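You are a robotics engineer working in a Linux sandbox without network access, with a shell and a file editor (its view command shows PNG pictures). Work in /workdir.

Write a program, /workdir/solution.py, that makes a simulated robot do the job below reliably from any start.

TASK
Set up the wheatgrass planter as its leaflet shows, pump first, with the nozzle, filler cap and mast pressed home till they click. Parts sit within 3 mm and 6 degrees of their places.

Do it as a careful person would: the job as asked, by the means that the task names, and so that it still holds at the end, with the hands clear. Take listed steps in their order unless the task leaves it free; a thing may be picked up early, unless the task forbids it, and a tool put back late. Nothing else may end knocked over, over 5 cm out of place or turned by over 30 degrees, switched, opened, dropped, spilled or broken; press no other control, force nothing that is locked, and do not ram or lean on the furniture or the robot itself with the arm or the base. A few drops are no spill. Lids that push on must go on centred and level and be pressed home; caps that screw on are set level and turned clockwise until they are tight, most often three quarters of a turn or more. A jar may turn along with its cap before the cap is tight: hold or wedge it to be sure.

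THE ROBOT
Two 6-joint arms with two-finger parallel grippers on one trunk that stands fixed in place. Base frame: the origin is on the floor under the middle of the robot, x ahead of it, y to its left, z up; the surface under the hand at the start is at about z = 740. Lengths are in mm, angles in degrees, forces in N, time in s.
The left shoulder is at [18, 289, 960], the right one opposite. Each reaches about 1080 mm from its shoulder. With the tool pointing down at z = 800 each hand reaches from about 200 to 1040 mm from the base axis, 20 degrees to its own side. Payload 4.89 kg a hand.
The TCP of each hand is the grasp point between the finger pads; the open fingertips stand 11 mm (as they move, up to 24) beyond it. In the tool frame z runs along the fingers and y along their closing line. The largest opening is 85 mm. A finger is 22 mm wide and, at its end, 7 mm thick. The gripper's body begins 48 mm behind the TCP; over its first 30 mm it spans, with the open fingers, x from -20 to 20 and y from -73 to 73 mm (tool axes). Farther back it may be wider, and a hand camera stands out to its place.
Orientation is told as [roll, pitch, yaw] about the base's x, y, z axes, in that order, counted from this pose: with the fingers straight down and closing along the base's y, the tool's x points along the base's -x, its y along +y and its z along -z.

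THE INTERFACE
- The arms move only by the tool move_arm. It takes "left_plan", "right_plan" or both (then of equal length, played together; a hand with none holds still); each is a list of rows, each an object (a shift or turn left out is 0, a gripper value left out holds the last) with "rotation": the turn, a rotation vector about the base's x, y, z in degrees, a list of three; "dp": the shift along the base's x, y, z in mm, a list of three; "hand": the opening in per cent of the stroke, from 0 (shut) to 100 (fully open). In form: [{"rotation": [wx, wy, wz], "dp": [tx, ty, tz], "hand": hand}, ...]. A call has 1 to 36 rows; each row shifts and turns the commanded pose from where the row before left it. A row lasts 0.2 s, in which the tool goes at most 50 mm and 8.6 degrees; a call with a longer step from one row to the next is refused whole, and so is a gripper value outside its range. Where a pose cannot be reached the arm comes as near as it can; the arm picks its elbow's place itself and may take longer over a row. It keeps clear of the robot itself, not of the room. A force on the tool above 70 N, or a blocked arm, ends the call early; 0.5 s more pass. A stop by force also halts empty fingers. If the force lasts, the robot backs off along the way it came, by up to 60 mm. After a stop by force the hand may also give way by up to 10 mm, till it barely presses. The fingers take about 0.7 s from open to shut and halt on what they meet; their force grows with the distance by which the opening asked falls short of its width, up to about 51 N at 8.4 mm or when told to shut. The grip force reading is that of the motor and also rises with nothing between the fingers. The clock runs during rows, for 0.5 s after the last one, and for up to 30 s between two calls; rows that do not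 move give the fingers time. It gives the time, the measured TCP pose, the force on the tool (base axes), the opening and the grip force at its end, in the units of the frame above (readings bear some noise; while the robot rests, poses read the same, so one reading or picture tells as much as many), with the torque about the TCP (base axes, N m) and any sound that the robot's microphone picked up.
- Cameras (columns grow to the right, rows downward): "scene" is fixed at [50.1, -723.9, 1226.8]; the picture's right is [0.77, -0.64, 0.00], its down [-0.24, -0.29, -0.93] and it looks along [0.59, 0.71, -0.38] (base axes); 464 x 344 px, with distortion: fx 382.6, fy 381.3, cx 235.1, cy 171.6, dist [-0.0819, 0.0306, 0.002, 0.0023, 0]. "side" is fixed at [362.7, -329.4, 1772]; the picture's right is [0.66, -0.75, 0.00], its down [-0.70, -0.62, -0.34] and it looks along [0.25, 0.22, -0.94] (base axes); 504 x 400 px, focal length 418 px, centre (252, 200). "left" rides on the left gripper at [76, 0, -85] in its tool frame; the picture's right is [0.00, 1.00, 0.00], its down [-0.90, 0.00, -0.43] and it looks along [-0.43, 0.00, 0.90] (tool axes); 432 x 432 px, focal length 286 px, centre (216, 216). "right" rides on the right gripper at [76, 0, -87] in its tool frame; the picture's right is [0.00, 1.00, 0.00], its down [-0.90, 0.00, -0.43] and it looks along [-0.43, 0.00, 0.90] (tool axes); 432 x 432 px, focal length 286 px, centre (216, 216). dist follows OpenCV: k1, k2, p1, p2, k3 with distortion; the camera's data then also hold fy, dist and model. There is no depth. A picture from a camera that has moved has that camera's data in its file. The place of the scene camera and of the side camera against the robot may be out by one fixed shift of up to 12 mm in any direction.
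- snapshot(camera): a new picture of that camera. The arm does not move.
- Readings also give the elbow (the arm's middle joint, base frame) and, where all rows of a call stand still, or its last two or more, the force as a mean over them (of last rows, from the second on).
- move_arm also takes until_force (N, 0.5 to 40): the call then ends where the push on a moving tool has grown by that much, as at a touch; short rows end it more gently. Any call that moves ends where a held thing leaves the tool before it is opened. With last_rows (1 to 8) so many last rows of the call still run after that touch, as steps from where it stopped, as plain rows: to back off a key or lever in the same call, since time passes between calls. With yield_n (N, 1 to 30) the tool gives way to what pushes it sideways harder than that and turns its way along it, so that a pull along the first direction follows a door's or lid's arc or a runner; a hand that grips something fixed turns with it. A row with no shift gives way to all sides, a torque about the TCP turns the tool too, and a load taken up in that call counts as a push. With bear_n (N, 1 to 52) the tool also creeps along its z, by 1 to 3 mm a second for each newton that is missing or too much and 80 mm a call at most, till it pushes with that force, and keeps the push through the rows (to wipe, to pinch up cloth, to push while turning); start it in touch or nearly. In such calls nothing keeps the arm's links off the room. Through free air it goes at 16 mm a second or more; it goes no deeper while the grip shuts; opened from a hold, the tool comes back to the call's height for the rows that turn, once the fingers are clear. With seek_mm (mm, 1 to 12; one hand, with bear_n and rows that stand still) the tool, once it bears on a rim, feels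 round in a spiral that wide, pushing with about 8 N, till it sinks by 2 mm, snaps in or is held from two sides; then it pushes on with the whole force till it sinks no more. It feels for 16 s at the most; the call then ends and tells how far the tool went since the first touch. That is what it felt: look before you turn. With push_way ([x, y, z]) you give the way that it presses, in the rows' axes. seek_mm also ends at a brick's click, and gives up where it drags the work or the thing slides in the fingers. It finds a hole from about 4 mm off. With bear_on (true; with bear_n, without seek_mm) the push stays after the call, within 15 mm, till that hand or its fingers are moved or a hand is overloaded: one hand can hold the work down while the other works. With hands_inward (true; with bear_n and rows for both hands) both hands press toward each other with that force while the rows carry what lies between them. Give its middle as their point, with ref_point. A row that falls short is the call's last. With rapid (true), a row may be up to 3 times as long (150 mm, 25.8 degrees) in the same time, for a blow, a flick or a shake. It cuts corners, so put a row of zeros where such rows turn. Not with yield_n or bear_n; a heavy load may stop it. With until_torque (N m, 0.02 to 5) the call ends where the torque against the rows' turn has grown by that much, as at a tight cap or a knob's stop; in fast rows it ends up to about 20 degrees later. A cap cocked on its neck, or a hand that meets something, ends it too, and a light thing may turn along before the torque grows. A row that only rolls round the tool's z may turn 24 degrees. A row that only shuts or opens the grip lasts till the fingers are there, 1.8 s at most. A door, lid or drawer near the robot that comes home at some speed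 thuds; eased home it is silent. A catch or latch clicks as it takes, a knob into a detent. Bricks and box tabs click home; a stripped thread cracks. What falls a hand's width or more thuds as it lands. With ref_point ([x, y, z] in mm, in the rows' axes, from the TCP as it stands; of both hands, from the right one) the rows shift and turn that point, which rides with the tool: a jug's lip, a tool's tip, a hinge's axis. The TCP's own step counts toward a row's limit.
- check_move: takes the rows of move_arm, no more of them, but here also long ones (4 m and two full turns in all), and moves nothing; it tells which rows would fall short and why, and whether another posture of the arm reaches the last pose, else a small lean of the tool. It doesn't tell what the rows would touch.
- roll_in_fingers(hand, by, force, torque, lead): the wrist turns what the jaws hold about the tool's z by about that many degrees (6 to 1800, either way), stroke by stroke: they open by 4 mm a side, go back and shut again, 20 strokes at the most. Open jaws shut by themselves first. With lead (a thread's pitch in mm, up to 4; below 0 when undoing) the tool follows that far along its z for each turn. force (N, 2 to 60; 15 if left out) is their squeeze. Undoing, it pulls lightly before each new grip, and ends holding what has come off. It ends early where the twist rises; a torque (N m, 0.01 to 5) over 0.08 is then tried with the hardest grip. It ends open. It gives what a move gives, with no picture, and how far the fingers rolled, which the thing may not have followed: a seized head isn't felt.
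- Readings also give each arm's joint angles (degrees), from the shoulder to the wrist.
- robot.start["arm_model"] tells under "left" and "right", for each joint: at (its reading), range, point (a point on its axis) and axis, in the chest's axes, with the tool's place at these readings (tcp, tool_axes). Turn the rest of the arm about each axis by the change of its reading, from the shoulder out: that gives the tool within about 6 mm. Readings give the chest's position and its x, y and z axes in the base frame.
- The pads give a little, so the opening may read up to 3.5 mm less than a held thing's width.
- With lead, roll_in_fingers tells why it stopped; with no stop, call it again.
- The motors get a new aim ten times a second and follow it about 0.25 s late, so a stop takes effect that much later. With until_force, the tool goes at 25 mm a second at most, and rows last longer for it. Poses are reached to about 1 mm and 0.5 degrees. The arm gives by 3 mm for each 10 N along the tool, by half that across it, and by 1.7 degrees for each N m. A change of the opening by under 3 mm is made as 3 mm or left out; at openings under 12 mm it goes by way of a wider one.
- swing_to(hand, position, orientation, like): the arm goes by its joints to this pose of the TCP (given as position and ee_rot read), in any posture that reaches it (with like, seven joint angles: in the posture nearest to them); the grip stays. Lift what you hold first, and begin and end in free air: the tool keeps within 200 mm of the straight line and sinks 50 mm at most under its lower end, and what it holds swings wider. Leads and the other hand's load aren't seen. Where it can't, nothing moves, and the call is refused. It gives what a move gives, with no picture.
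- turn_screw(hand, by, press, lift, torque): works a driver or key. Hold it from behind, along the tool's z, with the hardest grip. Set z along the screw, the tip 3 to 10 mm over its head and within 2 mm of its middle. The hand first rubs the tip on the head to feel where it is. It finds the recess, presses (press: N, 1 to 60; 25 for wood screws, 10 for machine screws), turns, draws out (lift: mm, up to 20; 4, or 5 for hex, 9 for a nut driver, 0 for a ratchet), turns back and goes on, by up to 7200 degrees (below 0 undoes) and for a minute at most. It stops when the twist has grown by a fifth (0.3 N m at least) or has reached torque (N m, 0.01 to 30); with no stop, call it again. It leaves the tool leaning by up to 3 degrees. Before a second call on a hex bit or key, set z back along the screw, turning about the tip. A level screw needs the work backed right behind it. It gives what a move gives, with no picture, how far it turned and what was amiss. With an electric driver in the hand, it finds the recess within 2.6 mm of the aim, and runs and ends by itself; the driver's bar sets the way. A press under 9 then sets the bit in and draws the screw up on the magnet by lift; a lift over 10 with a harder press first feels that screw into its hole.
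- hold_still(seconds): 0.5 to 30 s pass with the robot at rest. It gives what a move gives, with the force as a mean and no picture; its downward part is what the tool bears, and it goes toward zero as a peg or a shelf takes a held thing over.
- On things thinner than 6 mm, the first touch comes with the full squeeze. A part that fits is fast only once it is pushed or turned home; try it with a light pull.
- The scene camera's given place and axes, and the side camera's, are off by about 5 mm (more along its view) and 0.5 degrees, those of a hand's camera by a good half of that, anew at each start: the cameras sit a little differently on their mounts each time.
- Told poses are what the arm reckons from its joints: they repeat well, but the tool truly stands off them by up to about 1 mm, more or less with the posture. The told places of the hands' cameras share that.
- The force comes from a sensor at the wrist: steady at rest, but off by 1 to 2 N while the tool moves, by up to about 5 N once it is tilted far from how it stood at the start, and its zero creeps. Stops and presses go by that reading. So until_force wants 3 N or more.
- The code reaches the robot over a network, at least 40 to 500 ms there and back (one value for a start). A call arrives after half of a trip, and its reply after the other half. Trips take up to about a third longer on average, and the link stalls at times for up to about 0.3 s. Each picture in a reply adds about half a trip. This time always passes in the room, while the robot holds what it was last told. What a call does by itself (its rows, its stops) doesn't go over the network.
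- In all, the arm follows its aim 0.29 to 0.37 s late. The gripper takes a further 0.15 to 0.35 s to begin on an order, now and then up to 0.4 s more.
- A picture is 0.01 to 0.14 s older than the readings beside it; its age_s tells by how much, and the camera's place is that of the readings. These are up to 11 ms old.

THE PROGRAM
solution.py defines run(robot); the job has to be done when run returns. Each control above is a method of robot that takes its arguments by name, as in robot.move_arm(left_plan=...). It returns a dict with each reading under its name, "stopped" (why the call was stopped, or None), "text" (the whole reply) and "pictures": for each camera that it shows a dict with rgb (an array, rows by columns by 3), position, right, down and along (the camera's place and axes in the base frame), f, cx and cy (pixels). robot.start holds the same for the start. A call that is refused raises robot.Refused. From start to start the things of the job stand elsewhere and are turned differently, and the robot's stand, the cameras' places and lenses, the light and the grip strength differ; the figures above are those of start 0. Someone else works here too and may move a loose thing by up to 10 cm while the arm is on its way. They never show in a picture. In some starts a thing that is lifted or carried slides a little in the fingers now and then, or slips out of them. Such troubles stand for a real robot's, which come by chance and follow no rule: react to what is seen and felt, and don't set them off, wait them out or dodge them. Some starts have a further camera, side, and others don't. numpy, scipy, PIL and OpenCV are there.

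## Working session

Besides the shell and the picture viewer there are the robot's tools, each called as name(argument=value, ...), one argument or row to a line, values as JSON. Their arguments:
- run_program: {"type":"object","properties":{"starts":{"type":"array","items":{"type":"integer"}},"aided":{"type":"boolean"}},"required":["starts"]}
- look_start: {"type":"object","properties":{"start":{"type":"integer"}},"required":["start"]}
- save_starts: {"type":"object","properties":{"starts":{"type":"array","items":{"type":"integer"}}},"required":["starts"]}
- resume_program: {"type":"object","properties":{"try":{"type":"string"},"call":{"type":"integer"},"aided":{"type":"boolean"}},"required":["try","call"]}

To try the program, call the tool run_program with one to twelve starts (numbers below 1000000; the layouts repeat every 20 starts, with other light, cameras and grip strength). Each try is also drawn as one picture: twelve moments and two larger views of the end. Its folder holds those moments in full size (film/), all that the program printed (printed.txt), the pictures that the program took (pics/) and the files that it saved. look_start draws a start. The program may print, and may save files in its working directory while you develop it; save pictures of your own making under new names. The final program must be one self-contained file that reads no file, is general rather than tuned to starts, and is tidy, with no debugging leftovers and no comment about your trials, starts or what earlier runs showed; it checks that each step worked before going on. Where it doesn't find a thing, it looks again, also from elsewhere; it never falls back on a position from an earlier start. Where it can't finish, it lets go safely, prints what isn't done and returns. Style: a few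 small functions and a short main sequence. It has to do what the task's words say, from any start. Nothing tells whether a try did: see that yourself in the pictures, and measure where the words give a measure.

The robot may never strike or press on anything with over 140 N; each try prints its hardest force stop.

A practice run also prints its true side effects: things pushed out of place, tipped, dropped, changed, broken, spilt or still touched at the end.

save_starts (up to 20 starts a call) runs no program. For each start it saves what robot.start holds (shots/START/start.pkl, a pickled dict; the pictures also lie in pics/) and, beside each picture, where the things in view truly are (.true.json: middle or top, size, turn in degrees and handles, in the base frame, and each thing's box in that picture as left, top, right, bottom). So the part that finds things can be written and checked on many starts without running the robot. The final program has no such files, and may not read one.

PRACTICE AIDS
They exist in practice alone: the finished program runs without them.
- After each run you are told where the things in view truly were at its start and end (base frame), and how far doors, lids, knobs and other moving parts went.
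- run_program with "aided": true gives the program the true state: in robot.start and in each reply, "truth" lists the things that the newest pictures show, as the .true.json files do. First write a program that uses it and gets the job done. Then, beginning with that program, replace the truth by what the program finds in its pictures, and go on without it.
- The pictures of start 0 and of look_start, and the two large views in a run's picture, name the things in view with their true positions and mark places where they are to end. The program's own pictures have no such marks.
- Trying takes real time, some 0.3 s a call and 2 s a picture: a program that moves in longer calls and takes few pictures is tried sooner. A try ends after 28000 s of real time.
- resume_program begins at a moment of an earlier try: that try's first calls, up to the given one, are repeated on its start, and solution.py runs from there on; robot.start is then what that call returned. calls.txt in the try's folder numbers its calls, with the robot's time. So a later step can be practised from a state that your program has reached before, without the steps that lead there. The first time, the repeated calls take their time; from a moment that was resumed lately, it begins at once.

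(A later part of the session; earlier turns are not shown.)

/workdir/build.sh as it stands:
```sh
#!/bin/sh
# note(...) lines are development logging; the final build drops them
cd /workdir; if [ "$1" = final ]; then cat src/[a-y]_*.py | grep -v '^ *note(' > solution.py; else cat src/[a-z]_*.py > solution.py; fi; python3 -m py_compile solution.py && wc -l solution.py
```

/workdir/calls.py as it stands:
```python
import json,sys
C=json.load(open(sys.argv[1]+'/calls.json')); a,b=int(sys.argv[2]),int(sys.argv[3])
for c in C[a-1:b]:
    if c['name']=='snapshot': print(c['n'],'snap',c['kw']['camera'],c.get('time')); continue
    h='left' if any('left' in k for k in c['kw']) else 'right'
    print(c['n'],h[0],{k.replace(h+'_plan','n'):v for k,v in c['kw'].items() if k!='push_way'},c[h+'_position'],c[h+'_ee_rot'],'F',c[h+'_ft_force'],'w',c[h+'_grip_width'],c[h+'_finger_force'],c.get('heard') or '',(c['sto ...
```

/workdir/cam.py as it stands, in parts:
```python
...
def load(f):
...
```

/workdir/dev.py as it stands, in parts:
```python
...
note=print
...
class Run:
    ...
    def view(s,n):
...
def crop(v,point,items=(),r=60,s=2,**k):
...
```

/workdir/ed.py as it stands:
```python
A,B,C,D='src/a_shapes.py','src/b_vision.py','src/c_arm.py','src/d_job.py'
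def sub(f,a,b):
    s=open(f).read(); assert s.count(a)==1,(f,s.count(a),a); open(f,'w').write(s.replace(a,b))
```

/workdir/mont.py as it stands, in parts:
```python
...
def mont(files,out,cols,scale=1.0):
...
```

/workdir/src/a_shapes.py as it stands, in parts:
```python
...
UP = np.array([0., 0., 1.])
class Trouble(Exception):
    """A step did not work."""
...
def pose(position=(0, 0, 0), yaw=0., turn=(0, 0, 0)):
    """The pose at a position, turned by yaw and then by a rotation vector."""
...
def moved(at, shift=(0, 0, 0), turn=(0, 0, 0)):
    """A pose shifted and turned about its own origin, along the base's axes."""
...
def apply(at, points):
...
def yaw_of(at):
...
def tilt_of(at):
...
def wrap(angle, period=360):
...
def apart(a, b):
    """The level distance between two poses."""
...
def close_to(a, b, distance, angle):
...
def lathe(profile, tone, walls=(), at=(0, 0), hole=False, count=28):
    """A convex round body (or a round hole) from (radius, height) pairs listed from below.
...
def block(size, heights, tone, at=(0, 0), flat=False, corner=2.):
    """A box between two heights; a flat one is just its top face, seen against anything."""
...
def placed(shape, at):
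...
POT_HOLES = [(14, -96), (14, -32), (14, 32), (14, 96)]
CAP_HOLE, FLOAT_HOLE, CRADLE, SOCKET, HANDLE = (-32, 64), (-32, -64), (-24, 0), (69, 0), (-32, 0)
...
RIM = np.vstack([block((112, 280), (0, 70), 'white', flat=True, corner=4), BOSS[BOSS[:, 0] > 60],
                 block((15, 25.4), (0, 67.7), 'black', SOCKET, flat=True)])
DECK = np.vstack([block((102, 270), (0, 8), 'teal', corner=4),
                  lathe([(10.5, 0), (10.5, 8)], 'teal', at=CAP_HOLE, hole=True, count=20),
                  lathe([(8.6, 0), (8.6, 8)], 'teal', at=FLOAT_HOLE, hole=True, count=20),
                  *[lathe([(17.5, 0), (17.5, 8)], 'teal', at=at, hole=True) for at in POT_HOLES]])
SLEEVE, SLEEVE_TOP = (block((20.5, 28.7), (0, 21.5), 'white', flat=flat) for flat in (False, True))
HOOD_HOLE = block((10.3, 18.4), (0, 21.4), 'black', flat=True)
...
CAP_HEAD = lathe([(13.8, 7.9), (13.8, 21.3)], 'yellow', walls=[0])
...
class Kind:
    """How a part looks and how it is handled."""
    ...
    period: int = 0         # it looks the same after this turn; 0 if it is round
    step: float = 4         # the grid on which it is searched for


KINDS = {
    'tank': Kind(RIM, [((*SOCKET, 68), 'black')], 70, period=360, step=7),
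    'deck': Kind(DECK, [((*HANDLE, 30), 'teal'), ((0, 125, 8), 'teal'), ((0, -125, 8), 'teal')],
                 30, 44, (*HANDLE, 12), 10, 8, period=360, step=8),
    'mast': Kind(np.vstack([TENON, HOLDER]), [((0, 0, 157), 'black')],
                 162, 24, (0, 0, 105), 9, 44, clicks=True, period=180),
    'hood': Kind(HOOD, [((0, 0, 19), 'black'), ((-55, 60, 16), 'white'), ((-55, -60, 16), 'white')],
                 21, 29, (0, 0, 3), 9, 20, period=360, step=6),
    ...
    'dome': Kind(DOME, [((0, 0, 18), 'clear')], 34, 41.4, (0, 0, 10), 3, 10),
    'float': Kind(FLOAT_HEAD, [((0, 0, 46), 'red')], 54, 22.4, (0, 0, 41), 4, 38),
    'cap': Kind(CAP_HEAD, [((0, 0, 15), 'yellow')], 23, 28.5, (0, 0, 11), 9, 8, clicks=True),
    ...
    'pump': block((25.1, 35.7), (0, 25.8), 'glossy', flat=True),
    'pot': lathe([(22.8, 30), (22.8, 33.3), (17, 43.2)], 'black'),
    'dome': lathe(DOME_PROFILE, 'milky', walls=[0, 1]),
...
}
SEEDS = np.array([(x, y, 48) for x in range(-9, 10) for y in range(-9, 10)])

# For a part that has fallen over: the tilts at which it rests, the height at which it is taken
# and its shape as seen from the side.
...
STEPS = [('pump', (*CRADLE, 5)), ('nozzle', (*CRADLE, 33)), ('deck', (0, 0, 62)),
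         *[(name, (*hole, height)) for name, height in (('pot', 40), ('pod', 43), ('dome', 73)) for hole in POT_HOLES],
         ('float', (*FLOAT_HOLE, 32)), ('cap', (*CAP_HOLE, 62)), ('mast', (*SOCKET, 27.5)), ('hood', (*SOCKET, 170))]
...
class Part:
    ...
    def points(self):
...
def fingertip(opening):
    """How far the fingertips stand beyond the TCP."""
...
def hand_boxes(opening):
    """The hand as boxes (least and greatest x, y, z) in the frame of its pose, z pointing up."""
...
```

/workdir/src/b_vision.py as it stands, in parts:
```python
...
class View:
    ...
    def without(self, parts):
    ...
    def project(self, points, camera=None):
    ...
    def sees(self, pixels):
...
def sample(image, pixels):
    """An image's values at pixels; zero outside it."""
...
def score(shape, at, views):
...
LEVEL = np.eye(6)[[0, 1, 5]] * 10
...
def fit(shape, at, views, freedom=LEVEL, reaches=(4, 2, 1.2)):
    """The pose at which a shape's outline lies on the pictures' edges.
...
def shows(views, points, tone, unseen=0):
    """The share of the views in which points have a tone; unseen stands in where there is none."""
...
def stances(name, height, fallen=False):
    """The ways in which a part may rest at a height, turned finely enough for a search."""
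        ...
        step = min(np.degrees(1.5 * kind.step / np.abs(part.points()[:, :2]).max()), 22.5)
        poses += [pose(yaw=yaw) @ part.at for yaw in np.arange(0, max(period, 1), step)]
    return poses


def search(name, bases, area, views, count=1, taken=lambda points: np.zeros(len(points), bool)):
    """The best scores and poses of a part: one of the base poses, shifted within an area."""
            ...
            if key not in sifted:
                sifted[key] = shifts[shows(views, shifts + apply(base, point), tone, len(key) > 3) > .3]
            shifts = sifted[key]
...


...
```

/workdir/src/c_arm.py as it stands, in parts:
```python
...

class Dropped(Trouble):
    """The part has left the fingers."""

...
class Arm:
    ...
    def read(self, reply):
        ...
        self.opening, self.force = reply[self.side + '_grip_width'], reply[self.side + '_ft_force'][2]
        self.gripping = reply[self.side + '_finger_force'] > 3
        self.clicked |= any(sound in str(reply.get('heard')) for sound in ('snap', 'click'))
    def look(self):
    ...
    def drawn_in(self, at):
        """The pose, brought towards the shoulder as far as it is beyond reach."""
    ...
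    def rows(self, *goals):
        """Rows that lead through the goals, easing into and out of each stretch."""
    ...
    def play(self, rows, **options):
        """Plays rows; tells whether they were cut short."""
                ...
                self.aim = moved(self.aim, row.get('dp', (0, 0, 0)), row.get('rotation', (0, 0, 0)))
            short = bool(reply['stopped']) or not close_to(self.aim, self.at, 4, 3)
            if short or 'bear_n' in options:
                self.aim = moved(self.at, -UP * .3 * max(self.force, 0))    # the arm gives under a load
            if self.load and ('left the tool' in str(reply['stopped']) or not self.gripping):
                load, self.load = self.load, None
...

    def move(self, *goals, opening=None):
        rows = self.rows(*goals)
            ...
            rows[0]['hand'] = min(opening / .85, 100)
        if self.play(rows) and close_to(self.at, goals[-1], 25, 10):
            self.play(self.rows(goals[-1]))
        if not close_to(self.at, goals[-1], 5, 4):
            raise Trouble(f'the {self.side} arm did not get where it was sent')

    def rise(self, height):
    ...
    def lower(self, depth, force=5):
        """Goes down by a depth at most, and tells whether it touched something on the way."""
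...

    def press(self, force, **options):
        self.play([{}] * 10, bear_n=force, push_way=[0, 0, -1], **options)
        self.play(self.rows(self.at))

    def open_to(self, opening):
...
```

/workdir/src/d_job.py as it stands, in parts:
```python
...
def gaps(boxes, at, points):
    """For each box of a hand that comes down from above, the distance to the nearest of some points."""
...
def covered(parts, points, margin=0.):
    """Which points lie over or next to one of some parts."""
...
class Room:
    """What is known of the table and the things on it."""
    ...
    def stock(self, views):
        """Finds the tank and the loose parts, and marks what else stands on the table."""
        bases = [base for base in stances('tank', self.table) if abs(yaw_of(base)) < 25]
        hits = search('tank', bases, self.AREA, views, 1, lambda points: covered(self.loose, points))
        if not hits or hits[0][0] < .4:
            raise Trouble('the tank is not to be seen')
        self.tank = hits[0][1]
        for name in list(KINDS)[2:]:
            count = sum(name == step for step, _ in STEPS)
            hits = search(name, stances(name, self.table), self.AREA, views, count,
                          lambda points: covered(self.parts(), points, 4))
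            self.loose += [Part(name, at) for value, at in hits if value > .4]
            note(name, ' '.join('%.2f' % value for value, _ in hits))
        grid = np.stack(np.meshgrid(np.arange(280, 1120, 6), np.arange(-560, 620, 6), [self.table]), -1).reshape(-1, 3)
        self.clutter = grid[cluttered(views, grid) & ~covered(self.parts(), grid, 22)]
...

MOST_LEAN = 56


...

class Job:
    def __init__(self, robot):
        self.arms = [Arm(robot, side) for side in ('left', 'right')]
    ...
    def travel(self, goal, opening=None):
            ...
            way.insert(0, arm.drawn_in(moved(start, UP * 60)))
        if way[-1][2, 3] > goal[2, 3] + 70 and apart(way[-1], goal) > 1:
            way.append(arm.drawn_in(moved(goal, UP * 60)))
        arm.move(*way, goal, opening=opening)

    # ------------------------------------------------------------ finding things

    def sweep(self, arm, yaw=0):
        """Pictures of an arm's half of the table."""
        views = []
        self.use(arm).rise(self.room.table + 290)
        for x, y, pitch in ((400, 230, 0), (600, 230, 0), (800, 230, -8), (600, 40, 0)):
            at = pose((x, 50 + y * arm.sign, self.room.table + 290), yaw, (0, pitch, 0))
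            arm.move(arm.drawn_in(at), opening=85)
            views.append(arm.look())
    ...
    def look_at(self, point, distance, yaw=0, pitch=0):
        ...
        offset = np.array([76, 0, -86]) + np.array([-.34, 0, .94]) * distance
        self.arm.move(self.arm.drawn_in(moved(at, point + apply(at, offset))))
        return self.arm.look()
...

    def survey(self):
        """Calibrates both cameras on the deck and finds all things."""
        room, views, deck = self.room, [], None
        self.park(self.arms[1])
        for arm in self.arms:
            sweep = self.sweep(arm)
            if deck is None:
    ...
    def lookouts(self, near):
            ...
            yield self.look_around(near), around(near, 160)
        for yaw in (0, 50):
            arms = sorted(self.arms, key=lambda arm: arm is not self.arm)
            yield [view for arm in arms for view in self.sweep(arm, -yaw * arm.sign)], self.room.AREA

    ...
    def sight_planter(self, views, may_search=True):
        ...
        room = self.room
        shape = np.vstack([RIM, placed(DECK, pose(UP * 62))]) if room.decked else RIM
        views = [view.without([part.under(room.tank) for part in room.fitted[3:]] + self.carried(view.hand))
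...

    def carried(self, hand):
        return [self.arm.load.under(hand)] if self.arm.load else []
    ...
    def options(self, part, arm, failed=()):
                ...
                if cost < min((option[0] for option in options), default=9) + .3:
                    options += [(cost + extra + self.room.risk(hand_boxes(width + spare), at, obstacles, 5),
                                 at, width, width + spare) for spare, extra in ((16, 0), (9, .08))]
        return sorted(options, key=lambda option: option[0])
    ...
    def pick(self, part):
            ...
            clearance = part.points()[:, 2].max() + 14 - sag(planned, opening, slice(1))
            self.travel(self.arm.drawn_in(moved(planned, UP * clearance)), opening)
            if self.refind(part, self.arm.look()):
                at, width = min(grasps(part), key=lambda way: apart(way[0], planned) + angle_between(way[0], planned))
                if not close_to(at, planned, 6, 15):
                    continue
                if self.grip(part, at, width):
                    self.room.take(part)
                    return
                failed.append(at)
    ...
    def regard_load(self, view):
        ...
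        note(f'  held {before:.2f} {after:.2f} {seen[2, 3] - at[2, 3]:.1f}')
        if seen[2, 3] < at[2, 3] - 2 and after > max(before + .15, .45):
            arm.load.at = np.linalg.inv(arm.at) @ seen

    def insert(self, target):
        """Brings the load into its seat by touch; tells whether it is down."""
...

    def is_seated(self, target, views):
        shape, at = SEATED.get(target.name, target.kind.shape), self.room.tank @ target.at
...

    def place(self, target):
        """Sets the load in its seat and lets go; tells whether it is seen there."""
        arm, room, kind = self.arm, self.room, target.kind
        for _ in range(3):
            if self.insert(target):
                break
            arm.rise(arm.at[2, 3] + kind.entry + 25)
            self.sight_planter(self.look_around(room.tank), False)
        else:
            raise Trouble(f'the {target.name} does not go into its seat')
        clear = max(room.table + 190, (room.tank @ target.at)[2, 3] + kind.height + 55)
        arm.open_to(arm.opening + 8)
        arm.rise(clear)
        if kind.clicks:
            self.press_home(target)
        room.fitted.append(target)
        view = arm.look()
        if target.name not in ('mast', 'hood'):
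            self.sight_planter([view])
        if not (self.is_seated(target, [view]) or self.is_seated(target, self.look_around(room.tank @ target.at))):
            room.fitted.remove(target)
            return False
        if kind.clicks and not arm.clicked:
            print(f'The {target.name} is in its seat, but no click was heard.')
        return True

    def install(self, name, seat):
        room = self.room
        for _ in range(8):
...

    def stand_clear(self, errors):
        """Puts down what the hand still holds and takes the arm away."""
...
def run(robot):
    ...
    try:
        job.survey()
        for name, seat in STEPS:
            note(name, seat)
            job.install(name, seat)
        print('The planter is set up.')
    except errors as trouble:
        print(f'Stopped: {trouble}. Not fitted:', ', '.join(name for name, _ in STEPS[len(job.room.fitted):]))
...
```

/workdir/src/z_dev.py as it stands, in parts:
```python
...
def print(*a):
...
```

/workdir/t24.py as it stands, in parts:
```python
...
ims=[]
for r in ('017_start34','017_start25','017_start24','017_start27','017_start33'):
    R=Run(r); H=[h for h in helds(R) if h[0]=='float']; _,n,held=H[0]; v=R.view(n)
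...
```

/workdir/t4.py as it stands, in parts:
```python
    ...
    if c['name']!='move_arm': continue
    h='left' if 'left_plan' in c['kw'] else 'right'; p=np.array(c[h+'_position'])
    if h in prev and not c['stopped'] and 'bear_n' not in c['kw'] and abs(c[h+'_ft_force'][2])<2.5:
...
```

View /workdir/v/a.png

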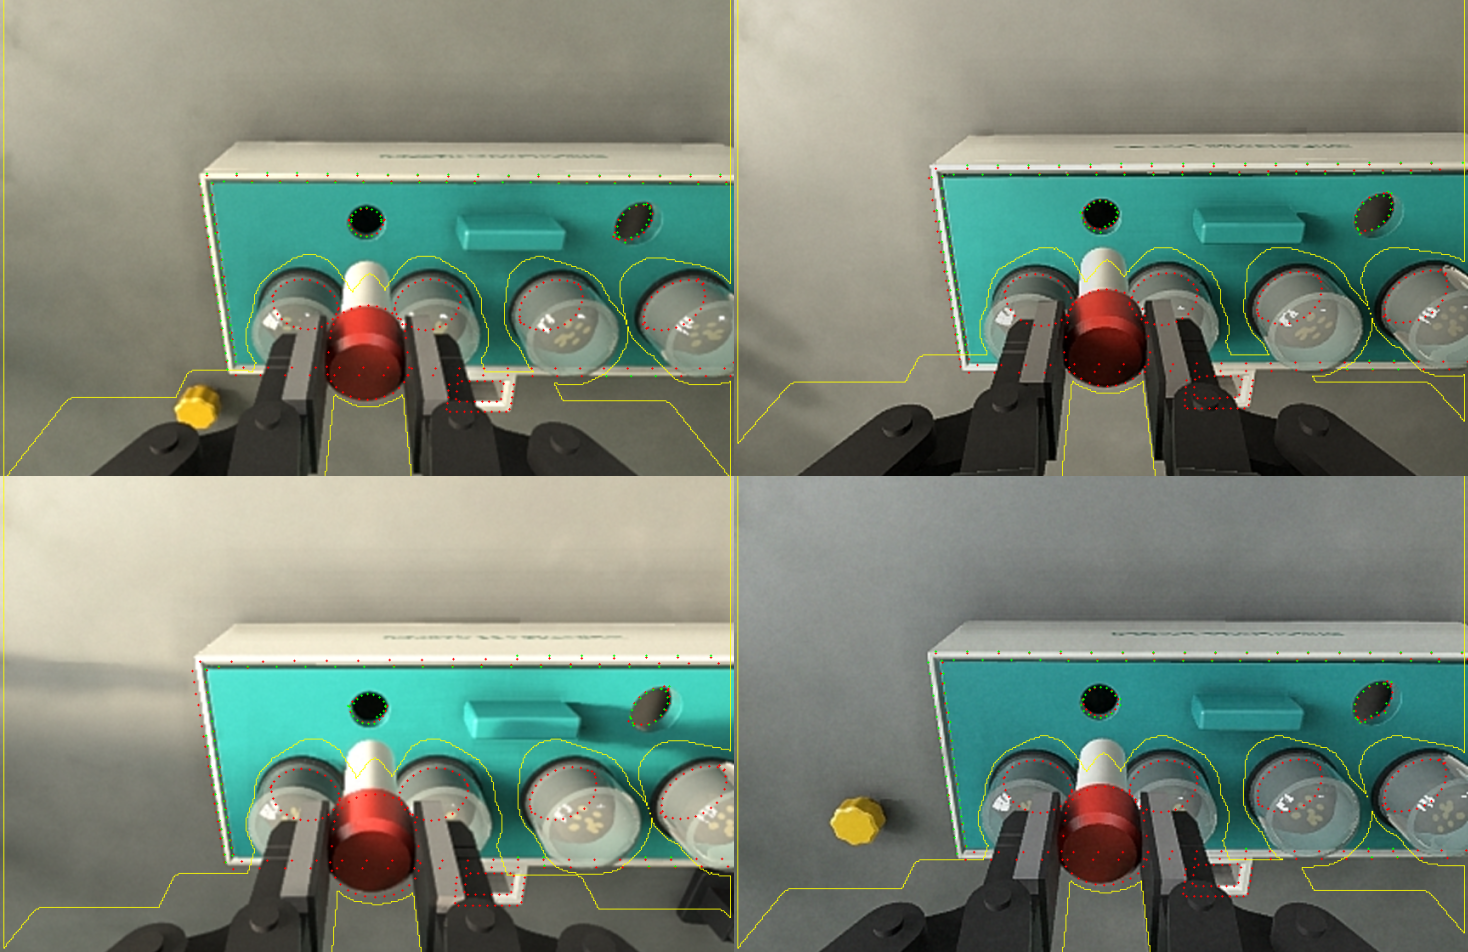

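```bash
cd /workdir && export OMP_NUM_THREADS=1 OPENBLAS_NUM_THREADS=1 && cat > t25.py <<'E'
from dev import *
R=Run('017_start27'); log=open(R.d+'/log.txt').read().split('\n')
prev=None
for c in R.calls:
    if c['n']>245 and c.get('truth'):
        d=sorted([tuple(int(x) for x in t['centre']) for t in c['truth'] if 'dome' in t['name']],key=lambda p:p[1])
        k=[tuple(int(x) for x in t['centre']) for t in c['truth'] if 'deck' in t['name']]
        if (d[:1],k)!=prev: print(c['n'],c['name'],d[:1],k,log[c['log']+1][:30] if c['log']+1<len(log) else '')
        prev=(d[:1],k)
print([(c['n'],c['heard']) for c in R.calls if c.get('heard')])
E
python3 t25.py; python3 calls.py runs/017_start27 322 333 | cut -c1-170
```

```text
246 move_arm [(589, 4, 830)] [(575, 99, 817)]   HELD [[0.174, 0.985, -0.002,
279 move_arm [(589, 3, 830)] [(575, 99, 817)]     [pic 282 right]
292 move_arm [(589, 4, 830)] [(575, 99, 817)]   press {} True [ 0.2  0.5 -2.
328 move_arm [(705, -13, 758)] [(579, 100, 820)]     [pic 332 left]
329 move_arm [(704, -13, 757)] [(579, 100, 820)]     [pic 332 left]
330 move_arm [(704, -13, 757)] [(577, 101, 817)]   seated 1.00 [2.4 1.6]
[(61, 'snap'), (292, 'snap'), (309, 'snap')]
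322 snap left None
323 l {'n': 2} [642.9, 99.7, 970.9] [0.1, 0.5, 179.4] F [0.2, 0.0, 0.3] w 28.9 26.8   687.3
324 l {'n': 10, 'until_force': 5} [644.1, 99.9, 953.6] [0.1, 0.9, 179.3] F [0.4, 0.2, -0.2] w 28.9 26.5  stopped in row 7 (left hand): the force  689.4
325 l {'n': 10, 'bear_n': 9} [644.3, 99.9, 953.3] [-0.1, 1.0, 179.4] F [2.9, 1.7, 7.4] w 28.9 26.6   692.2
326 l {'n': 1} [644.7, 100.2, 951.6] [-0.3, 0.6, 179.3] F [3.4, -0.2, 0.9] w 28.9 26.7   693.2
327 snap left None
328 l {'n': 10, 'bear_n': 9, 'seek_mm': 4} [653.6, 100.3, 937.2] [-0.3, 0.1, -180.0] F [-6.3, 2.9, 7.8] w 28.3 26.3   709.1
329 l {'n': 1} [653.4, 100.0, 937.2] [-0.4, 0.0, 179.8] F [-5.6, 2.1, 3.8] w 28.3 26.5   710.1
330 l {'n': 1} [653.3, 99.5, 937.0] [-0.4, -0.2, 179.8] F [-0.4, -0.1, 0.3] w 35.9 0.1   712.0
331 l {'n': 2} [655.6, 100.0, 984.9] [-0.3, 0.3, -179.7] F [0.0, 0.2, 0.6] w 35.9 0.1   713.2
332 snap left None
333 l {'n': 34} [431.7, 428.9, 1038.7] [0.1, 0.1, 0.1] F [-0.3, -0.3, 0.6] w 35.9 0.1   721.1
```

```bash
cd /workdir && export OMP_NUM_THREADS=1 OPENBLAS_NUM_THREADS=1 && cat > t26.py <<'E'
from dev import *
D=[];E=[]
for r in ('017_start25','017_start27','017_start33','017_start24'):
    R=Run(r); C=R.calls
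    for a,b,c in zip(C,C[1:],C[2:]):
        if 'until_force' in b['kw'] and a['name']=='move_arm':
            s='left' if 'left_plan' in b['kw'] else 'right'
            if not b['stopped']: D.append(np.r_[np.subtract(b[s+'_position'],a[s+'_position'])-b['dp'][0],np.subtract(b[s+'_ee_rot'],a[s+'_ee_rot'])[:2],a[s+'_ee_rot'][:2],b[s+'_ee_rot'][:2]])
D=np.array(D); D=D[np.abs(D[:,5:7]).max(1)<3]; print(len(D)); print('mean',D.mean(0).round(2)); print('std ',D.std(0).round(2))
print(np.corrcoef(D[:,5],D[:,7])[0,1],np.corrcoef(D[:,6],D[:,8])[0,1])
E
python3 t26.py; python3 calls.py runs/017_start25 283 297 | cut -c1-150
```

```text
73
mean [-0.01 -0.04 -0.04 -0.01  0.01 -0.02  0.06 -0.02  0.07]
std  [0.31 0.34 0.43 0.02 0.03 0.17 0.17 0.17 0.17]
0.9911487432101651 0.9813428713426751
283 r {'n': 5} [589.1, 160.5, 929.3] [0.1, -8.1, 0.1] F [0.7, 0.1, 0.1] w 29.2 42.2   647.0
284 snap right None
285 r {'n': 4} [589.8, 159.8, 858.2] [0.1, -8.0, 0.1] F [0.7, 0.8, 0.1] w 29.2 42.3   649.2
286 r {'n': 7, 'until_force': 5} [589.9, 160.8, 841.3] [0.1, -8.0, 0.1] F [0.0, 0.3, -0.3] w 29.2 41.3  stopped in row 7 (right hand): the force 651.4
287 r {'n': 10, 'bear_n': 35} [588.7, 161.6, 838.2] [0.4, -8.9, 0.1] F [-7.3, -3.1, 33.9] w 29.2 42.2   654.4
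288 r {'n': 1} [588.9, 161.7, 838.2] [0.4, -8.6, 0.1] F [-4.0, 0.5, 15.3] w 29.2 41.9   655.5
289 r {'n': 1} [588.8, 161.7, 838.2] [0.4, -8.6, 0.1] F [0.2, 0.7, 0.5] w 37.6 0.1   657.5
290 r {'n': 4} [589.5, 160.1, 921.9] [0.1, -7.9, 0.1] F [0.4, 0.5, -0.6] w 37.6 0.1   659.2
291 r {'n': 1} [588.7, 161.7, 929.2] [0.2, -9.0, 0.1] F [0.0, 0.3, 0.3] w 37.6 0.1   660.4
292 r {'n': 4} [593.1, 160.7, 870.4] [0.1, -0.2, 0.1] F [1.0, 0.0, 0.5] w 0.0 34.8   662.1
293 r {'n': 7, 'until_force': 5} [593.7, 160.5, 857.7] [0.1, -0.3, 0.1] F [0.6, -0.3, 0.5] w 0.0 34.2  stopped in row 6 (right hand): the force 664.2
294 r {'n': 10, 'bear_n': 44} [599.3, 161.4, 855.4] [0.6, -2.4, -0.1] F [7.6, -3.2, 42.5] w 0.0 33.3   667.1
295 r {'n': 1} [594.9, 160.3, 848.1] [-0.2, -1.1, 0.1] F [0.5, -0.4, 0.3] w 0.0 34.5 snap stopped in row 1 (right hand): the force 668.2
296 r {'n': 3} [595.3, 160.2, 928.8] [-0.1, -1.4, 0.0] F [0.5, -0.2, -0.4] w 0.0 34.2   669.8
297 snap right None
```

```bash
cd /workdir && export OMP_NUM_THREADS=1 OPENBLAS_NUM_THREADS=1 && cat > t27.py <<'E'
from dev import *
R=Run('017_start24'); ns=list(R.V); tb=R.p['table']; ims=[]
for grp in (ns[:4]+ns[8:12],ns[-16:-8],ns[-8:]):
    views=[R.view(n) for n in grp]; at=fit(CAP_HEAD,pose((377,-237,tb)),views,LEVEL[:2],(6,3,1.5))
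    print(at[:3,3].round(1),score(CAP_HEAD,at,views),shows(views,apply(at,[(0,0,15)]),'yellow'))
    for v in views:
        p=v.project(apply(at,(0,0,22)))
        if 0<p[0]<432 and 0<p[1]<330:
            print('  ',v.n,p.round(),v.sees(p),v.rgb[int(p[1]),int(p[0])],sample(v.image,p[None]).round(2),round(float(score(CAP_HEAD,at,[v])),2)); ims.append(crop(v,at[:3,3],[(CAP_HEAD,at)],40,3))
mont(ims,'v/a.png',6)
E
python3 t27.py
```

```text
[ 377.1 -236.4  739.9] 0.4590324499190369 [0.]
   25 [172. 130.] True [236 234 190] [[ 0.23 -0.02  0.08]] 0.46
[ 376.9 -236.3  739.9] 0.4022467651837437 [0.]
   255 [171. 131.] True [243 242 202] [[ 0.21 -0.02  0.06]] 0.4
[ 376.4 -235.7  739.9] 0.4997219960334403 [0.]
   282 [203.  99.] True [241 240 194] [[ 0.24 -0.02  0.08]] 0.5
```

View /workdir/v/a.png

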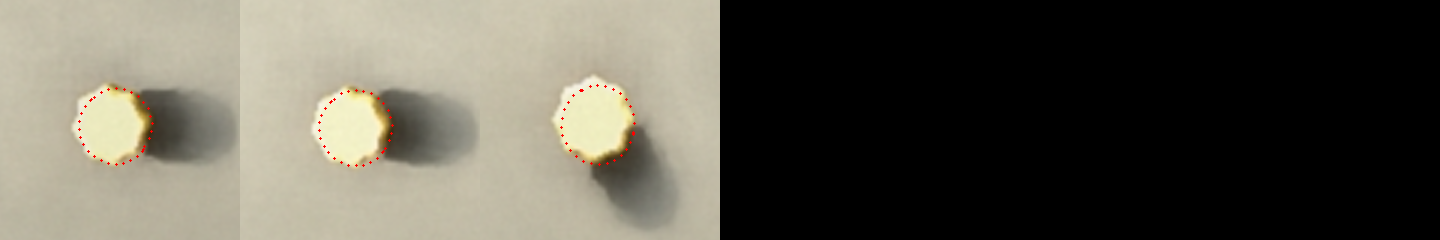

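```bash
cd /workdir && export OMP_NUM_THREADS=1 OPENBLAS_NUM_THREADS=1 && cp -r src src_v3 && python3 - <<'E'
from ed import *
# shapes
sub(A,"""DECK = np.vstack([block((102, 270), (0, 8), 'teal', corner=4),
                  lathe([(10.5, 0), (10.5, 8)], 'teal', at=CAP_HOLE, hole=True, count=20),
                  lathe([(8.6, 0), (8.6, 8)], 'teal', at=FLOAT_HOLE, hole=True, count=20),
                  *[lathe([(17.5, 0), (17.5, 8)], 'teal', at=at, hole=True) for at in POT_HOLES]])
""","""HOLES = {at: lathe([(radius, 0), (radius, 8)], 'teal', at=at, hole=True)
         for at, radius in {CAP_HOLE: 10.5, FLOAT_HOLE: 8.6, **dict.fromkeys(POT_HOLES, 17.5)}.items()}
DECK, DECK_TOP = (np.vstack([block((102, 270), (0, 8), 'teal', flat=flat, corner=4), *HOLES.values()])
                  for flat in (False, True))
LEAFLET = placed(block((297, 421), (-1, 0), 'white', (148.5, 0), flat=True), pose(turn=(0, -60, 0)))
""")
sub(A,"""    step: float = 4         # the grid on which it is searched for
""","""    step: float = 4         # the grid on which it is searched for
    sway: int = 180         # how far it may stand turned
""")
sub(A,"""    'tank': Kind(RIM, [((*SOCKET, 68), 'black')], 70, period=360, step=7),
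""","")
sub(A,"""                 30, 44, (*HANDLE, 12), 10, 8, period=360, step=8),
""","""                 30, 44, (*HANDLE, 12), 10, 8, period=360, step=8),
    'tank': Kind(RIM, [((*SOCKET, 68), 'black')], 70, period=360, step=7, sway=25),
    'leaflet': Kind(LEAFLET, [((2, -200, 3), 'white'), ((2, 200, 3), 'white')], 0, period=360, step=8, sway=15),
""")
sub(A,"54, 22.4, (0, 0, 41), 4, 38)","54, 22.4, (0, 0, 41), 6, 38)")
sub(A,"""    'pot': lathe([(22.8, 30)""","""    'deck': DECK_TOP,
    'pot': lathe([(22.8, 30)""")
sub(A,"""SEEDS = np""","""SEEDS = np""")
sub(A,"""# For a part that has fallen over""","""# The edges of the narrow seats, in the planter's frame.
NARROW = {
    'float': placed(HOLES[FLOAT_HOLE], pose(UP * 62)),
    'cap': placed(HOLES[CAP_HOLE], pose(UP * 62)),
    'hood': placed(block((10, 18), (0, 162.2), 'black', flat=True), pose((*SOCKET, 27.5))),
}

# For a part that has fallen over""")
# vision
sub(B,"for yaw in np.arange(0, max(period, 1), step)]","for yaw in np.arange(0, max(period, 1), step) if abs(wrap(yaw)) <= kind.sway]")
sub(B,"tone, len(key) > 3) > .3]","tone, len(key) > 3) > .2]")
# arm
sub(C,'''class Dropped(Trouble):''','''class Blocked(Trouble):
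    """The hand did not get where it was sent."""


class Dropped(Trouble):''')
sub(C,"""        self.gripping =""","""        self.stopped = reply.get('stopped')
        self.gripping =""")
sub(C,"short = bool(reply['stopped']) or","short = bool(self.stopped) or")
sub(C,"in str(reply['stopped'])","in str(self.stopped)")
sub(C,"""    def move(self, *goals, opening=None):""","""    def move(self, *goals, opening=None, **options):""")
sub(C,"""        if self.play(rows) and close_to(self.at, goals[-1], 25, 10):
            self.play(self.rows(goals[-1]))
        if not close_to(self.at, goals[-1], 5, 4):
            raise Trouble(""","""        if self.play(rows, **options) and close_to(self.at, goals[-1], 25, 10) and 'force' not in str(self.stopped):
            self.play(self.rows(goals[-1]), until_force=8)
        if not close_to(self.at, goals[-1], 5, 4):
            raise Blocked(""")
sub(C,"""    def press(self, force, **options):
        self.play([{}] * 10, bear_n=force, push_way=[0, 0, -1], **options)
""","""    def press(self, force):
        self.play([{}] * 16, bear_n=force, push_way=[0, 0, -1])
""")
# room
sub(D,"""        bases = [base for base in stances('tank', self.table) if abs(yaw_of(base)) < 25]
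        hits = search('tank', bases, self.AREA, views, 1, lambda points: covered(self.loose, points))
        if not hits or hits[0][0] < .4:
            raise Trouble('the tank is not to be seen')
        self.tank = hits[0][1]
        for name in list(KINDS)[2:]:
            count = sum(name == step for step, _ in STEPS)
            hits = search(name, stances(name, self.table), self.AREA, views, count,
                          lambda points: covered(self.parts(), points, 4))
            self.loose += [Part(name, at) for value, at in hits if value > .4]
            note(name, ' '.join('%.2f' % value for value, _ in hits))
""","""        for name in list(KINDS)[1:]:
            count = max(sum(name == step for step, _ in STEPS), 1)
            hits = search(name, stances(name, self.table), self.AREA, views, count,
                          lambda points: covered(self.parts(), points, 4))
            found = [Part(name, at) for value, at in hits if value > .4]
            note(name, ' '.join('%.2f' % value for value, _ in hits))
            if name != 'tank':
                self.loose += found
            elif found:
                self.tank = found[0].at
            else:
                raise Trouble('the tank is not to be seen')
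""")
sub(D,"""        arm.move(*way, goal, opening=opening)
""","""        if self.room.risk(boxes, goal, obstacles, 8) < .1:
            arm.move(*way, goal, opening=opening)
        else:
            arm.move(*way[:last], opening=opening)
            arm.move(*way[last:], goal, until_force=8)
""")
sub(D,"""        if way[-1][2, 3] > goal[2, 3] + 70""","""        last = len(way)
        if way[-1][2, 3] > goal[2, 3] + 70""")
sub(D,"""    def sweep(self, arm, yaw=0):
        \"\"\"Pictures of an arm's half of the table.\"\"\"""","""    def sweep(self, arm, again):
        \"\"\"Pictures of an arm's half of the table; a second sweep takes them from other places.\"\"\"""")
sub(D,"""        for x, y, pitch in ((400, 230, 0), (600, 230, 0), (800, 230, -8), (600, 40, 0)):
            at = pose((x, 50 + y * arm.sign, self.room.table + 290), yaw, (0, pitch, 0))
""","""        for x, y, pitch in ((400, 40, 0), (400, 230, 0), (600, 230, 0), (800, 230, -8), (600, 40, 0)):
            at = pose((x - 60 * again, 50 + (y + 90 * again) * arm.sign, self.room.table + 290), 0, (0, pitch, 0))
""")
sub(D,"    def survey(self):","    def survey(self, again=False):")
sub(D,"        self.park(self.arms[1])\n","        self.park(self.arms[1])\n")
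sub(D,"sweep = self.sweep(arm)","sweep = self.sweep(arm, again)")
sub(D,"""        for yaw in (0, 50):
""","""        for again in (True, False):
""")
sub(D,"self.sweep(arm, -yaw * arm.sign)]","self.sweep(arm, again)]")
sub(D,"placed(DECK, pose(UP * 62))","placed(DECK_TOP, pose(UP * 62))")
sub(D,"""    def carried(self, hand):""","""    def sight_seat(self, name, view):
        \"\"\"Corrects the planter's pose by a narrow seat's own edges, since the deck and the mast have play.\"\"\"
        views = [view.without(self.carried(view.hand))]
        seen = fit(NARROW[name], self.room.tank, views, LEVEL[:2], (4, 2, 1.2))
        note(f'  seat {score(NARROW[name], seen, views):.2f}', (seen - self.room.tank)[:2, 3].round(1))
        if score(NARROW[name], seen, views) > .5:
            self.room.tank = seen

    def carried(self, hand):""")
sub(D,"""            self.travel(self.arm.drawn_in(moved(planned, UP * clearance)), opening)
""","""            try:
                self.travel(self.arm.drawn_in(moved(planned, UP * clearance)), opening)
            except Blocked:
                note('  blocked', self.arm.at[:3, 3].round())
                failed.append(planned)
                self.arm.rise(self.arm.at[2, 3] + 60)
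                continue
""")
sub(D,"if seen[2, 3] < at[2, 3] - 2 and after","if abs(seen[2, 3] - at[2, 3]) > 2 and after")
s=open(D).read(); i=s.index("    def insert(self, target):"); j=s.index("    def is_seated(")
s=s[:i]+'''    def seat_pose(self, target, rise=0.):
        """The hand's pose with the load in its seat, or that far over it."""
        return moved(self.room.tank @ target.at @ np.linalg.inv(self.arm.load.at), UP * rise)

    def gap(self, target):
        return self.arm.at[2, 3] - self.seat_pose(target)[2, 3]

    def aim_at(self, target):
        """Brings the load over its seat, after a look at both."""
        arm, entry = self.arm, target.kind.entry
        over = self.seat_pose(target, max(entry + 25, self.room.table + 190 - self.seat_pose(target)[2, 3]))
        past_lamp = apply(pose(yaw=yaw_of(over)), (95 if target.name == 'hood' else 0, 0, 0))
        self.travel(arm.drawn_in(moved(over, past_lamp)))
        view = arm.look()
        self.regard_load(view)
        if target.name != 'hood':
            self.sight_planter([view])
        if target.name in NARROW:
            self.sight_seat(target.name, view)
        if apart(arm.at, self.seat_pose(target)) > 5:
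            self.travel(self.seat_pose(target, entry + 25))

    def insert(self, target):
        """Lowers the load into its seat by touch, trying around it if it catches; tells whether it is in."""
        arm, kind = self.arm, target.kind
        arm.clicked, inside = False, 12 if kind.clicks else min(kind.entry / 2, 10)
        for shift in PROBES:
            start = moved(self.seat_pose(target, kind.entry + 10), shift)
            arm.move(moved(start, UP * (arm.at[2, 3] - start[2, 3])), start)
            touched = arm.lower(kind.entry + 16)
            note('  touch', touched, (arm.at - self.seat_pose(target))[:3, 3].round(1))
            if not touched or self.gap(target) > kind.entry + 10:
                return False
            if self.gap(target) > (inside if kind.clicks else 2.5):
                arm.press(9)
                note('  press', (arm.at - self.seat_pose(target))[:3, 3].round(1))
            if self.gap(target) > inside:
                self.regard_load(arm.look())
            if self.gap(target) <= inside:
                return True
            arm.rise(start[2, 3])
        return False

    def press_home(self, target):
        """Presses a part with the shut fingertips till it clicks; tells whether it is down."""
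        arm = self.arm
        top = pose(apply(self.room.tank @ target.at, UP * (target.kind.height + fingertip(0))), yaw_of(arm.at))
        for force in (44, 52):
            arm.move(moved(top, UP * 45), moved(top, UP * 22), opening=0)
            arm.lower(26)
            arm.press(force)
            note('  top press', arm.clicked, (arm.at - top)[:3, 3].round(1))
            gap = arm.at[2, 3] - top[2, 3]
            arm.rise(max(self.room.table + 190, top[2, 3] + 45))
            if arm.clicked:
                break
        return arm.clicked or gap < 1

'''+s[j:]
i=s.index("    def place(self, target):"); j=s.index("    def install(")
s=s[:i]+'''    def place(self, target):
        """Sets the load in its seat and lets go; tells whether it is seen there."""
        arm, room, kind = self.arm, self.room, target.kind
        for _ in range(3):
            self.aim_at(target)
            if self.insert(target):
                break
            arm.rise(arm.at[2, 3] + kind.entry + 25)
            self.sight_planter(self.look_around(room.tank), False)
        else:
            raise Trouble(f'the {target.name} does not go into its seat')
        if kind.clicks:
            arm.press(35)
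            note('  push', arm.clicked, (arm.at - self.seat_pose(target))[:3, 3].round(1))
        arm.open_to(arm.opening + 8)
        arm.rise(max(room.table + 190, (room.tank @ target.at)[2, 3] + kind.height + 55))
        if kind.clicks and not (arm.clicked or self.press_home(target)):
            return False
        room.fitted.append(target)
        view = arm.look()
        if target.name not in ('mast', 'hood'):
            self.sight_planter([view])
        if self.is_seated(target, [view]) or self.is_seated(target, self.look_around(room.tank @ target.at)):
            return True
        room.fitted.remove(target)
        return False

'''+s[j:]
s=s.replace('''    def stand_clear(''','''    def review(self):
        """Looks the planter over from the front for parts that have left their seats since."""
        views = [self.look_at(apply(self.room.tank, UP * 90), 320, yaw, -20) for yaw in (-15, 15)]
        self.sight_planter(views)
        return [part.name for part in self.room.fitted
                if part.name in ('dome', 'float', 'cap', 'hood') and not self.is_seated(part, views)]

    def stand_clear(''')
s=s.replace('''        job.survey()
''','''        try:
            job.survey()
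        except Trouble:
            job.survey(again=True)
''').replace('''        print('The planter is set up.')
''','''        note('review')
        astray = job.review()
        print(f'No longer seen in place: {", ".join(astray)}.' if astray else 'The planter is set up.')
''').replace('''MOST_LEAN = 56
''','''MOST_LEAN = 56
''').replace('''class Job:
''','''PROBES = [np.zeros(3)] + [apply(pose(yaw=yaw), (radius, 0, 0))
                          for radius in (1, 2) for yaw in (0, 180, 60, 240, 120, 300)]


class Job:
''').replace("        self.arm.move(self.arm.drawn_in(moved(at, point + apply(at, offset))))","        self.travel(self.arm.drawn_in(moved(at, point + apply(at, offset))))")
open(D,'w').write(s)
E
./build.sh; grep -n "def travel" -A32 src/d_job.py | tail -14; python3 es.py 2>&1 | grep -E "deck|Error"; cat > t28.py <<'E'
from dev import *
for r in ('017_start26','017_start34'):
    R=Run(r); ns=list(R.V); views=[R.view(n) for n in ns[:4]+ns[8:12]]; room=Room(); room.table=R.p['table']
    room.loose=[Part('deck',[a for n,a in R.view(ns[16]).parts if n=='deck'][0])]; t0=time.time(); note=lambda *a:print(*a,end=' | ')
    import dev; dev.note=note
    room.stock(views); print(time.time()-t0, len(room.obstacles()), len(room.clutter))
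    class A_(Arm):
        def __init__(s,side): s.side=side; s.sign=1 if side=='left' else -1; s.base=np.array([18,289*s.sign,960.])
    j=Job.__new__(Job); j.room=room
    for name in ('nozzle','pump','deck','hood'):
        p=[p for p in room.loose if p.name==name][0]
        for side in ('left','right'):
            o=j.options(p,A_(side))[:3]; print(name,side,[(round(float(c),2),round(yaw_of(a)),round(tilt_of(a)),round(float(op))) for c,a,w,op in o])
E
python3 t28.py
```

```text
1347 solution.py
189-            way.insert(0, arm.drawn_in(moved(start, UP * 60)))
190-        last = len(way)
191-        if way[-1][2, 3] > goal[2, 3] + 70 and apart(way[-1], goal) > 1:
192-            way.append(arm.drawn_in(moved(goal, UP * 60)))
193-        if self.room.risk(boxes, goal, obstacles, 8) < .1:
194-            arm.move(*way, goal, opening=opening)
195-        else:
196-            arm.move(*way[:last], opening=opening)
197-            arm.move(*way[last:], goal, until_force=8)
198-
199-    # ------------------------------------------------------------ finding things
200-
201-    def sweep(self, arm, again):
202-        """Pictures of an arm's half of the table; a second sweep takes them from other places."""
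deck pos [0.65, 0.79, 0.8, 0.83, 0.84, 0.9, 0.94] 7 neg [0.01, 0.0, 0.0, 0.0, 0.0]
tank 0.84 | leaflet 1.00 | mast 0.75 | hood 0.80 | pot 0.93 0.86 0.81 0.77 | pod 0.95 0.90 0.89 0.88 | dome 0.96 0.91 0.86 0.83 | float 0.98 | cap 0.85 | nozzle 1.00 | pump 0.71 | 59.96838021278381 3922 2689
nozzle left [(2.29, -60, 24, 37), (2.33, 120, 24, 37), (2.33, -50, 24, 37)]
nozzle right [(0.9, 70, 8, 37), (0.94, 80, 8, 37), (0.98, 70, 8, 30)]
pump left [(0.11, 57, 0, 52), (0.15, -123, 0, 52), (0.17, 57, 0, 45)]
pump right [(0.11, 57, 0, 52), (0.15, -123, 0, 52), (0.17, 57, 0, 45)]
deck left [(0.0, -1, 0, 60), (0.08, -1, 0, 53), (0.42, -1, 8, 60)]
deck right [(0.0, -1, 0, 60), (0.08, -1, 0, 53), (0.09, 179, 0, 60)]
hood left [(0.17, 87, 0, 45), (0.18, -93, 0, 45), (0.25, 87, 0, 38)]
hood right []
tank 0.87 | leaflet 0.84 | mast 0.64 | hood 0.84 | pot 0.93 0.92 0.89 0.84 | pod 0.91 0.90 0.90 0.85 | dome 0.85 0.71 0.70 0.65 | float 0.97 | cap 0.94 | nozzle 0.95 | pump 0.89 | 75.12641382217407 3930 2504
nozzle left [(0.82, 0, 16, 37), (0.84, 10, 16, 37), (0.87, -10, 16, 37)]
nozzle right [(0.0, 0, 0, 37), (0.01, 10, 0, 37), (0.01, -10, 0, 37)]
pump left []
pump right [(2.62, -38, 32, 52), (2.68, 142, 32, 52), (2.7, -38, 32, 45)]
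deck left [(0.01, 0, 0, 60), (0.1, 0, 0, 53), (0.46, 0, 8, 60)]
deck right [(0.01, 0, 0, 60), (0.1, 0, 0, 53), (0.1, 180, 0, 60)]
hood left []
hood right []
```

```bash
cd /workdir && python3 - <<'E'
import pickle,numpy as np,glob,json
for s in (0,14,114,134):
    st=pickle.load(open(f'shots/{s}/start.pkl','rb')); print(s,st['chest position'],np.round(st['arm_model']['left']['point'][:3]).tolist(), st['arm_model']['right']['point'][0])
for s in range(20):
    T={}
    for f in glob.glob(f'shots/{s}/pics/*.true.json'):
        for t in (lambda j: j if isinstance(j,list) else j.get('things',j))(json.load(open(f))): T[(t['name'],tuple(t['centre']))]=t
    h=[(t['centre'][:2],t['yaw']) for t in T.values() if 'hood' in t['name']]
    far=max((min(np.hypot(t['centre'][0]-18,abs(t['centre'][1])-289) for _ in [0]),t['name']) for t in T.values() if 'hood' not in t['name'] and 'deck' not in t['name'])
    print(s,h,round(far[0]),far[1].split()[-1],end=' | ')
E
```

```text
0 [0.0, 0.1, 960.0] [[60.0, 420.0, 0.0], [18.0, 288.0, 0.0], [18.0, 288.0, 0.0]] [60.0, -420.0, 0.0]
14 [0.1, 0.1, 960.1] [[60.0, 420.0, 0.0], [64.0, 282.0, 0.0], [64.0, 282.0, 0.0]] [60.0, -420.0, 0.0]
114 [0.2, 0.1, 959.9] [[60.0, 420.0, 0.0], [61.0, 282.0, 0.0], [61.0, 282.0, 0.0]] [60.0, -420.0, 0.0]
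134 [-0.1, -0.1, 960.0] [[60.0, 420.0, 0.0], [48.0, 283.0, 0.0], [48.0, 283.0, 0.0]] [60.0, -420.0, 0.0]
0 [([794.0, 298.0], -180.0)] 898 pump | 1 [([870.0, 350.0], -180.0)] 839 pod | 2 [([870.0, 314.0], 164.0)] 795 pod | 3 [([805.0, 397.0], -180.0)] 882 pump | 4 [([870.0, 375.0], -147.0)] 849 pot | 5 [([821.0, 396.0], -174.0)] 823 pod | 6 [([872.0, 350.0], -3.0)] 829 pot | 7 [([755.0, 397.0], -180.0)] 831 pod | 8 [([825.0, 284.0], 179.0)] 793 pot | 9 [([776.0, 346.0], 180.0)] 889 pot | 10 [([870.0, 436.0], -176.0)] 800 dome | 11 [([805.0, 447.0], -180.0)] 819 pod | 12 [([818.0, 392.0], 179.0)] 883 pump | 13 [([887.0, 320.0], 179.0)] 815 pod | 14 [([957.0, 377.0], 175.0)] 992 pump | 15 [([817.0, 429.0], -180.0)] 835 pot | 16 [([760.0, 339.0], -180.0)] 789 pump | 17 [([763.0, 344.0], -180.0)] 774 pod | 18 [([776.0, 288.0], -179.0)] 798 pod | 19 [([755.0, 347.0], -180.0)] 867 pump | 
```

```bash
cd /workdir && export OMP_NUM_THREADS=1 OPENBLAS_NUM_THREADS=1 && python3 - <<'E'
from ed import *
sub(D,"cost + extra + self.room.risk(hand_boxes(width + spare), at, obstacles, 5),","cost + extra + 3 * self.room.risk(hand_boxes(width + spare), at, obstacles, 5),")
sub(D,"for spare, extra in ((16, 0), (9, .08))]","for spare, extra in ((16, 0), (9, .2))]")
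E
sed -i 's/\[18,289\*s.sign,960.\]/[60,420*s.sign,960.]/' t28.py; python3 t28.py | grep -v tank; ./build.sh
```

```text
nozzle left [(4.75, -50, 32, 37), (4.81, 130, 32, 37), (4.82, -40, 32, 37)]
nozzle right [(1.46, 80, 16, 37), (1.51, 70, 16, 37), (1.63, 80, 16, 30)]
pump left [(0.29, 57, 0, 52), (0.32, -123, 0, 52), (0.42, 57, 0, 45)]
pump right [(0.29, 57, 0, 52), (0.32, -123, 0, 52), (0.42, 57, 0, 45)]
deck left [(0.01, -1, 0, 60), (0.1, 179, 0, 60), (0.21, -1, 0, 53)]
deck right [(0.01, -1, 0, 60), (0.1, 179, 0, 60), (0.21, -1, 0, 53)]
hood left [(0.41, 87, 0, 45), (0.43, -93, 0, 45), (0.57, -93, 8, 45)]
hood right []
nozzle left [(2.22, 180, 32, 37), (2.43, -80, 32, 37), (2.44, -80, 32, 30)]
nozzle right [(0.01, 0, 0, 37), (0.02, 10, 0, 37), (0.03, -10, 0, 37)]
pump left []
pump right [(4.23, -38, 24, 52), (4.38, 142, 24, 52), (4.43, -38, 24, 45)]
deck left [(0.04, 0, 0, 60), (0.24, 0, 0, 53), (0.57, 0, 8, 60)]
deck right [(0.04, 0, 0, 60), (0.13, 180, 0, 60), (0.24, 0, 0, 53)]
hood left [(0.63, 86, 8, 45), (0.73, -94, 8, 45), (0.83, 86, 8, 38)]
hood right []
1347 solution.py
```

```bash
cd /workdir && export OMP_NUM_THREADS=1 OPENBLAS_NUM_THREADS=1 && cat > rooms.py <<'E'
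from dev import *
import dev
def room_of(r,k=4):
    f='/workdir/v/room_%s.pkl'%r
    room=Room()
    if not os.path.exists(f):
        R=Run(r); ns=list(R.V); views=[R.view(n) for n in ns[:k]+ns[k+4:2*k+4]]; room.table=R.p['table']
        room.loose=[Part('deck',[a for n,a in R.view(ns[2*k+8]).parts if n=='deck'][0])]; dev.note=lambda *a:0
        room.stock(views); pickle.dump((room.table,room.tank,room.clutter,[(p.name,p.at) for p in room.loose]),open(f,'wb'))
    room.table,room.tank,room.clutter,L=pickle.load(open(f,'rb')); room.loose=[Part(*x) for x in L]
    j=Job.__new__(Job); j.room=room; return j
class A_(Arm):
    def __init__(s,side): s.side=side; s.sign=1 if side=='left' else -1; s.base=np.array([60,420*s.sign,960.])
E
cat > t29.py <<'E'
from rooms import *
j=room_of('017_start34'); room=j.room; p=[p for p in room.loose if p.name=='pump'][0]
for c,at,w,op in j.options(p,A_('right'))[:2]:
    print(round(c,2),at[:3,3].round(),at[:3,2].round(2))
    for q in room.loose:
        if q is not p:
            g=gaps(hand_boxes(op),at,q.points())
            if g.min()<20: print('  ',q.name,q.at[:2,3].round(),g.round())
    print('   clutter',gaps(hand_boxes(op),at,room.clutter).round())
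E
python3 t29.py
```

```text
4.23 [1002. -215.  778.] [-0.32  0.25  0.91]
   leaflet [933.  87.] [30. 18.  1. 91. 89. 89.  0. 26. 13.]
   clutter [61. 53. 53. 68. 63. 63. 50. 73. 39.]
4.38 [1002. -215.  778.] [-0.32  0.25  0.91]
   leaflet [933.  87.] [91. 89. 89. 30. 18.  1.  0. 48. 13.]
   clutter [68. 63. 63. 61. 53. 53. 50.  0. 39.]
```

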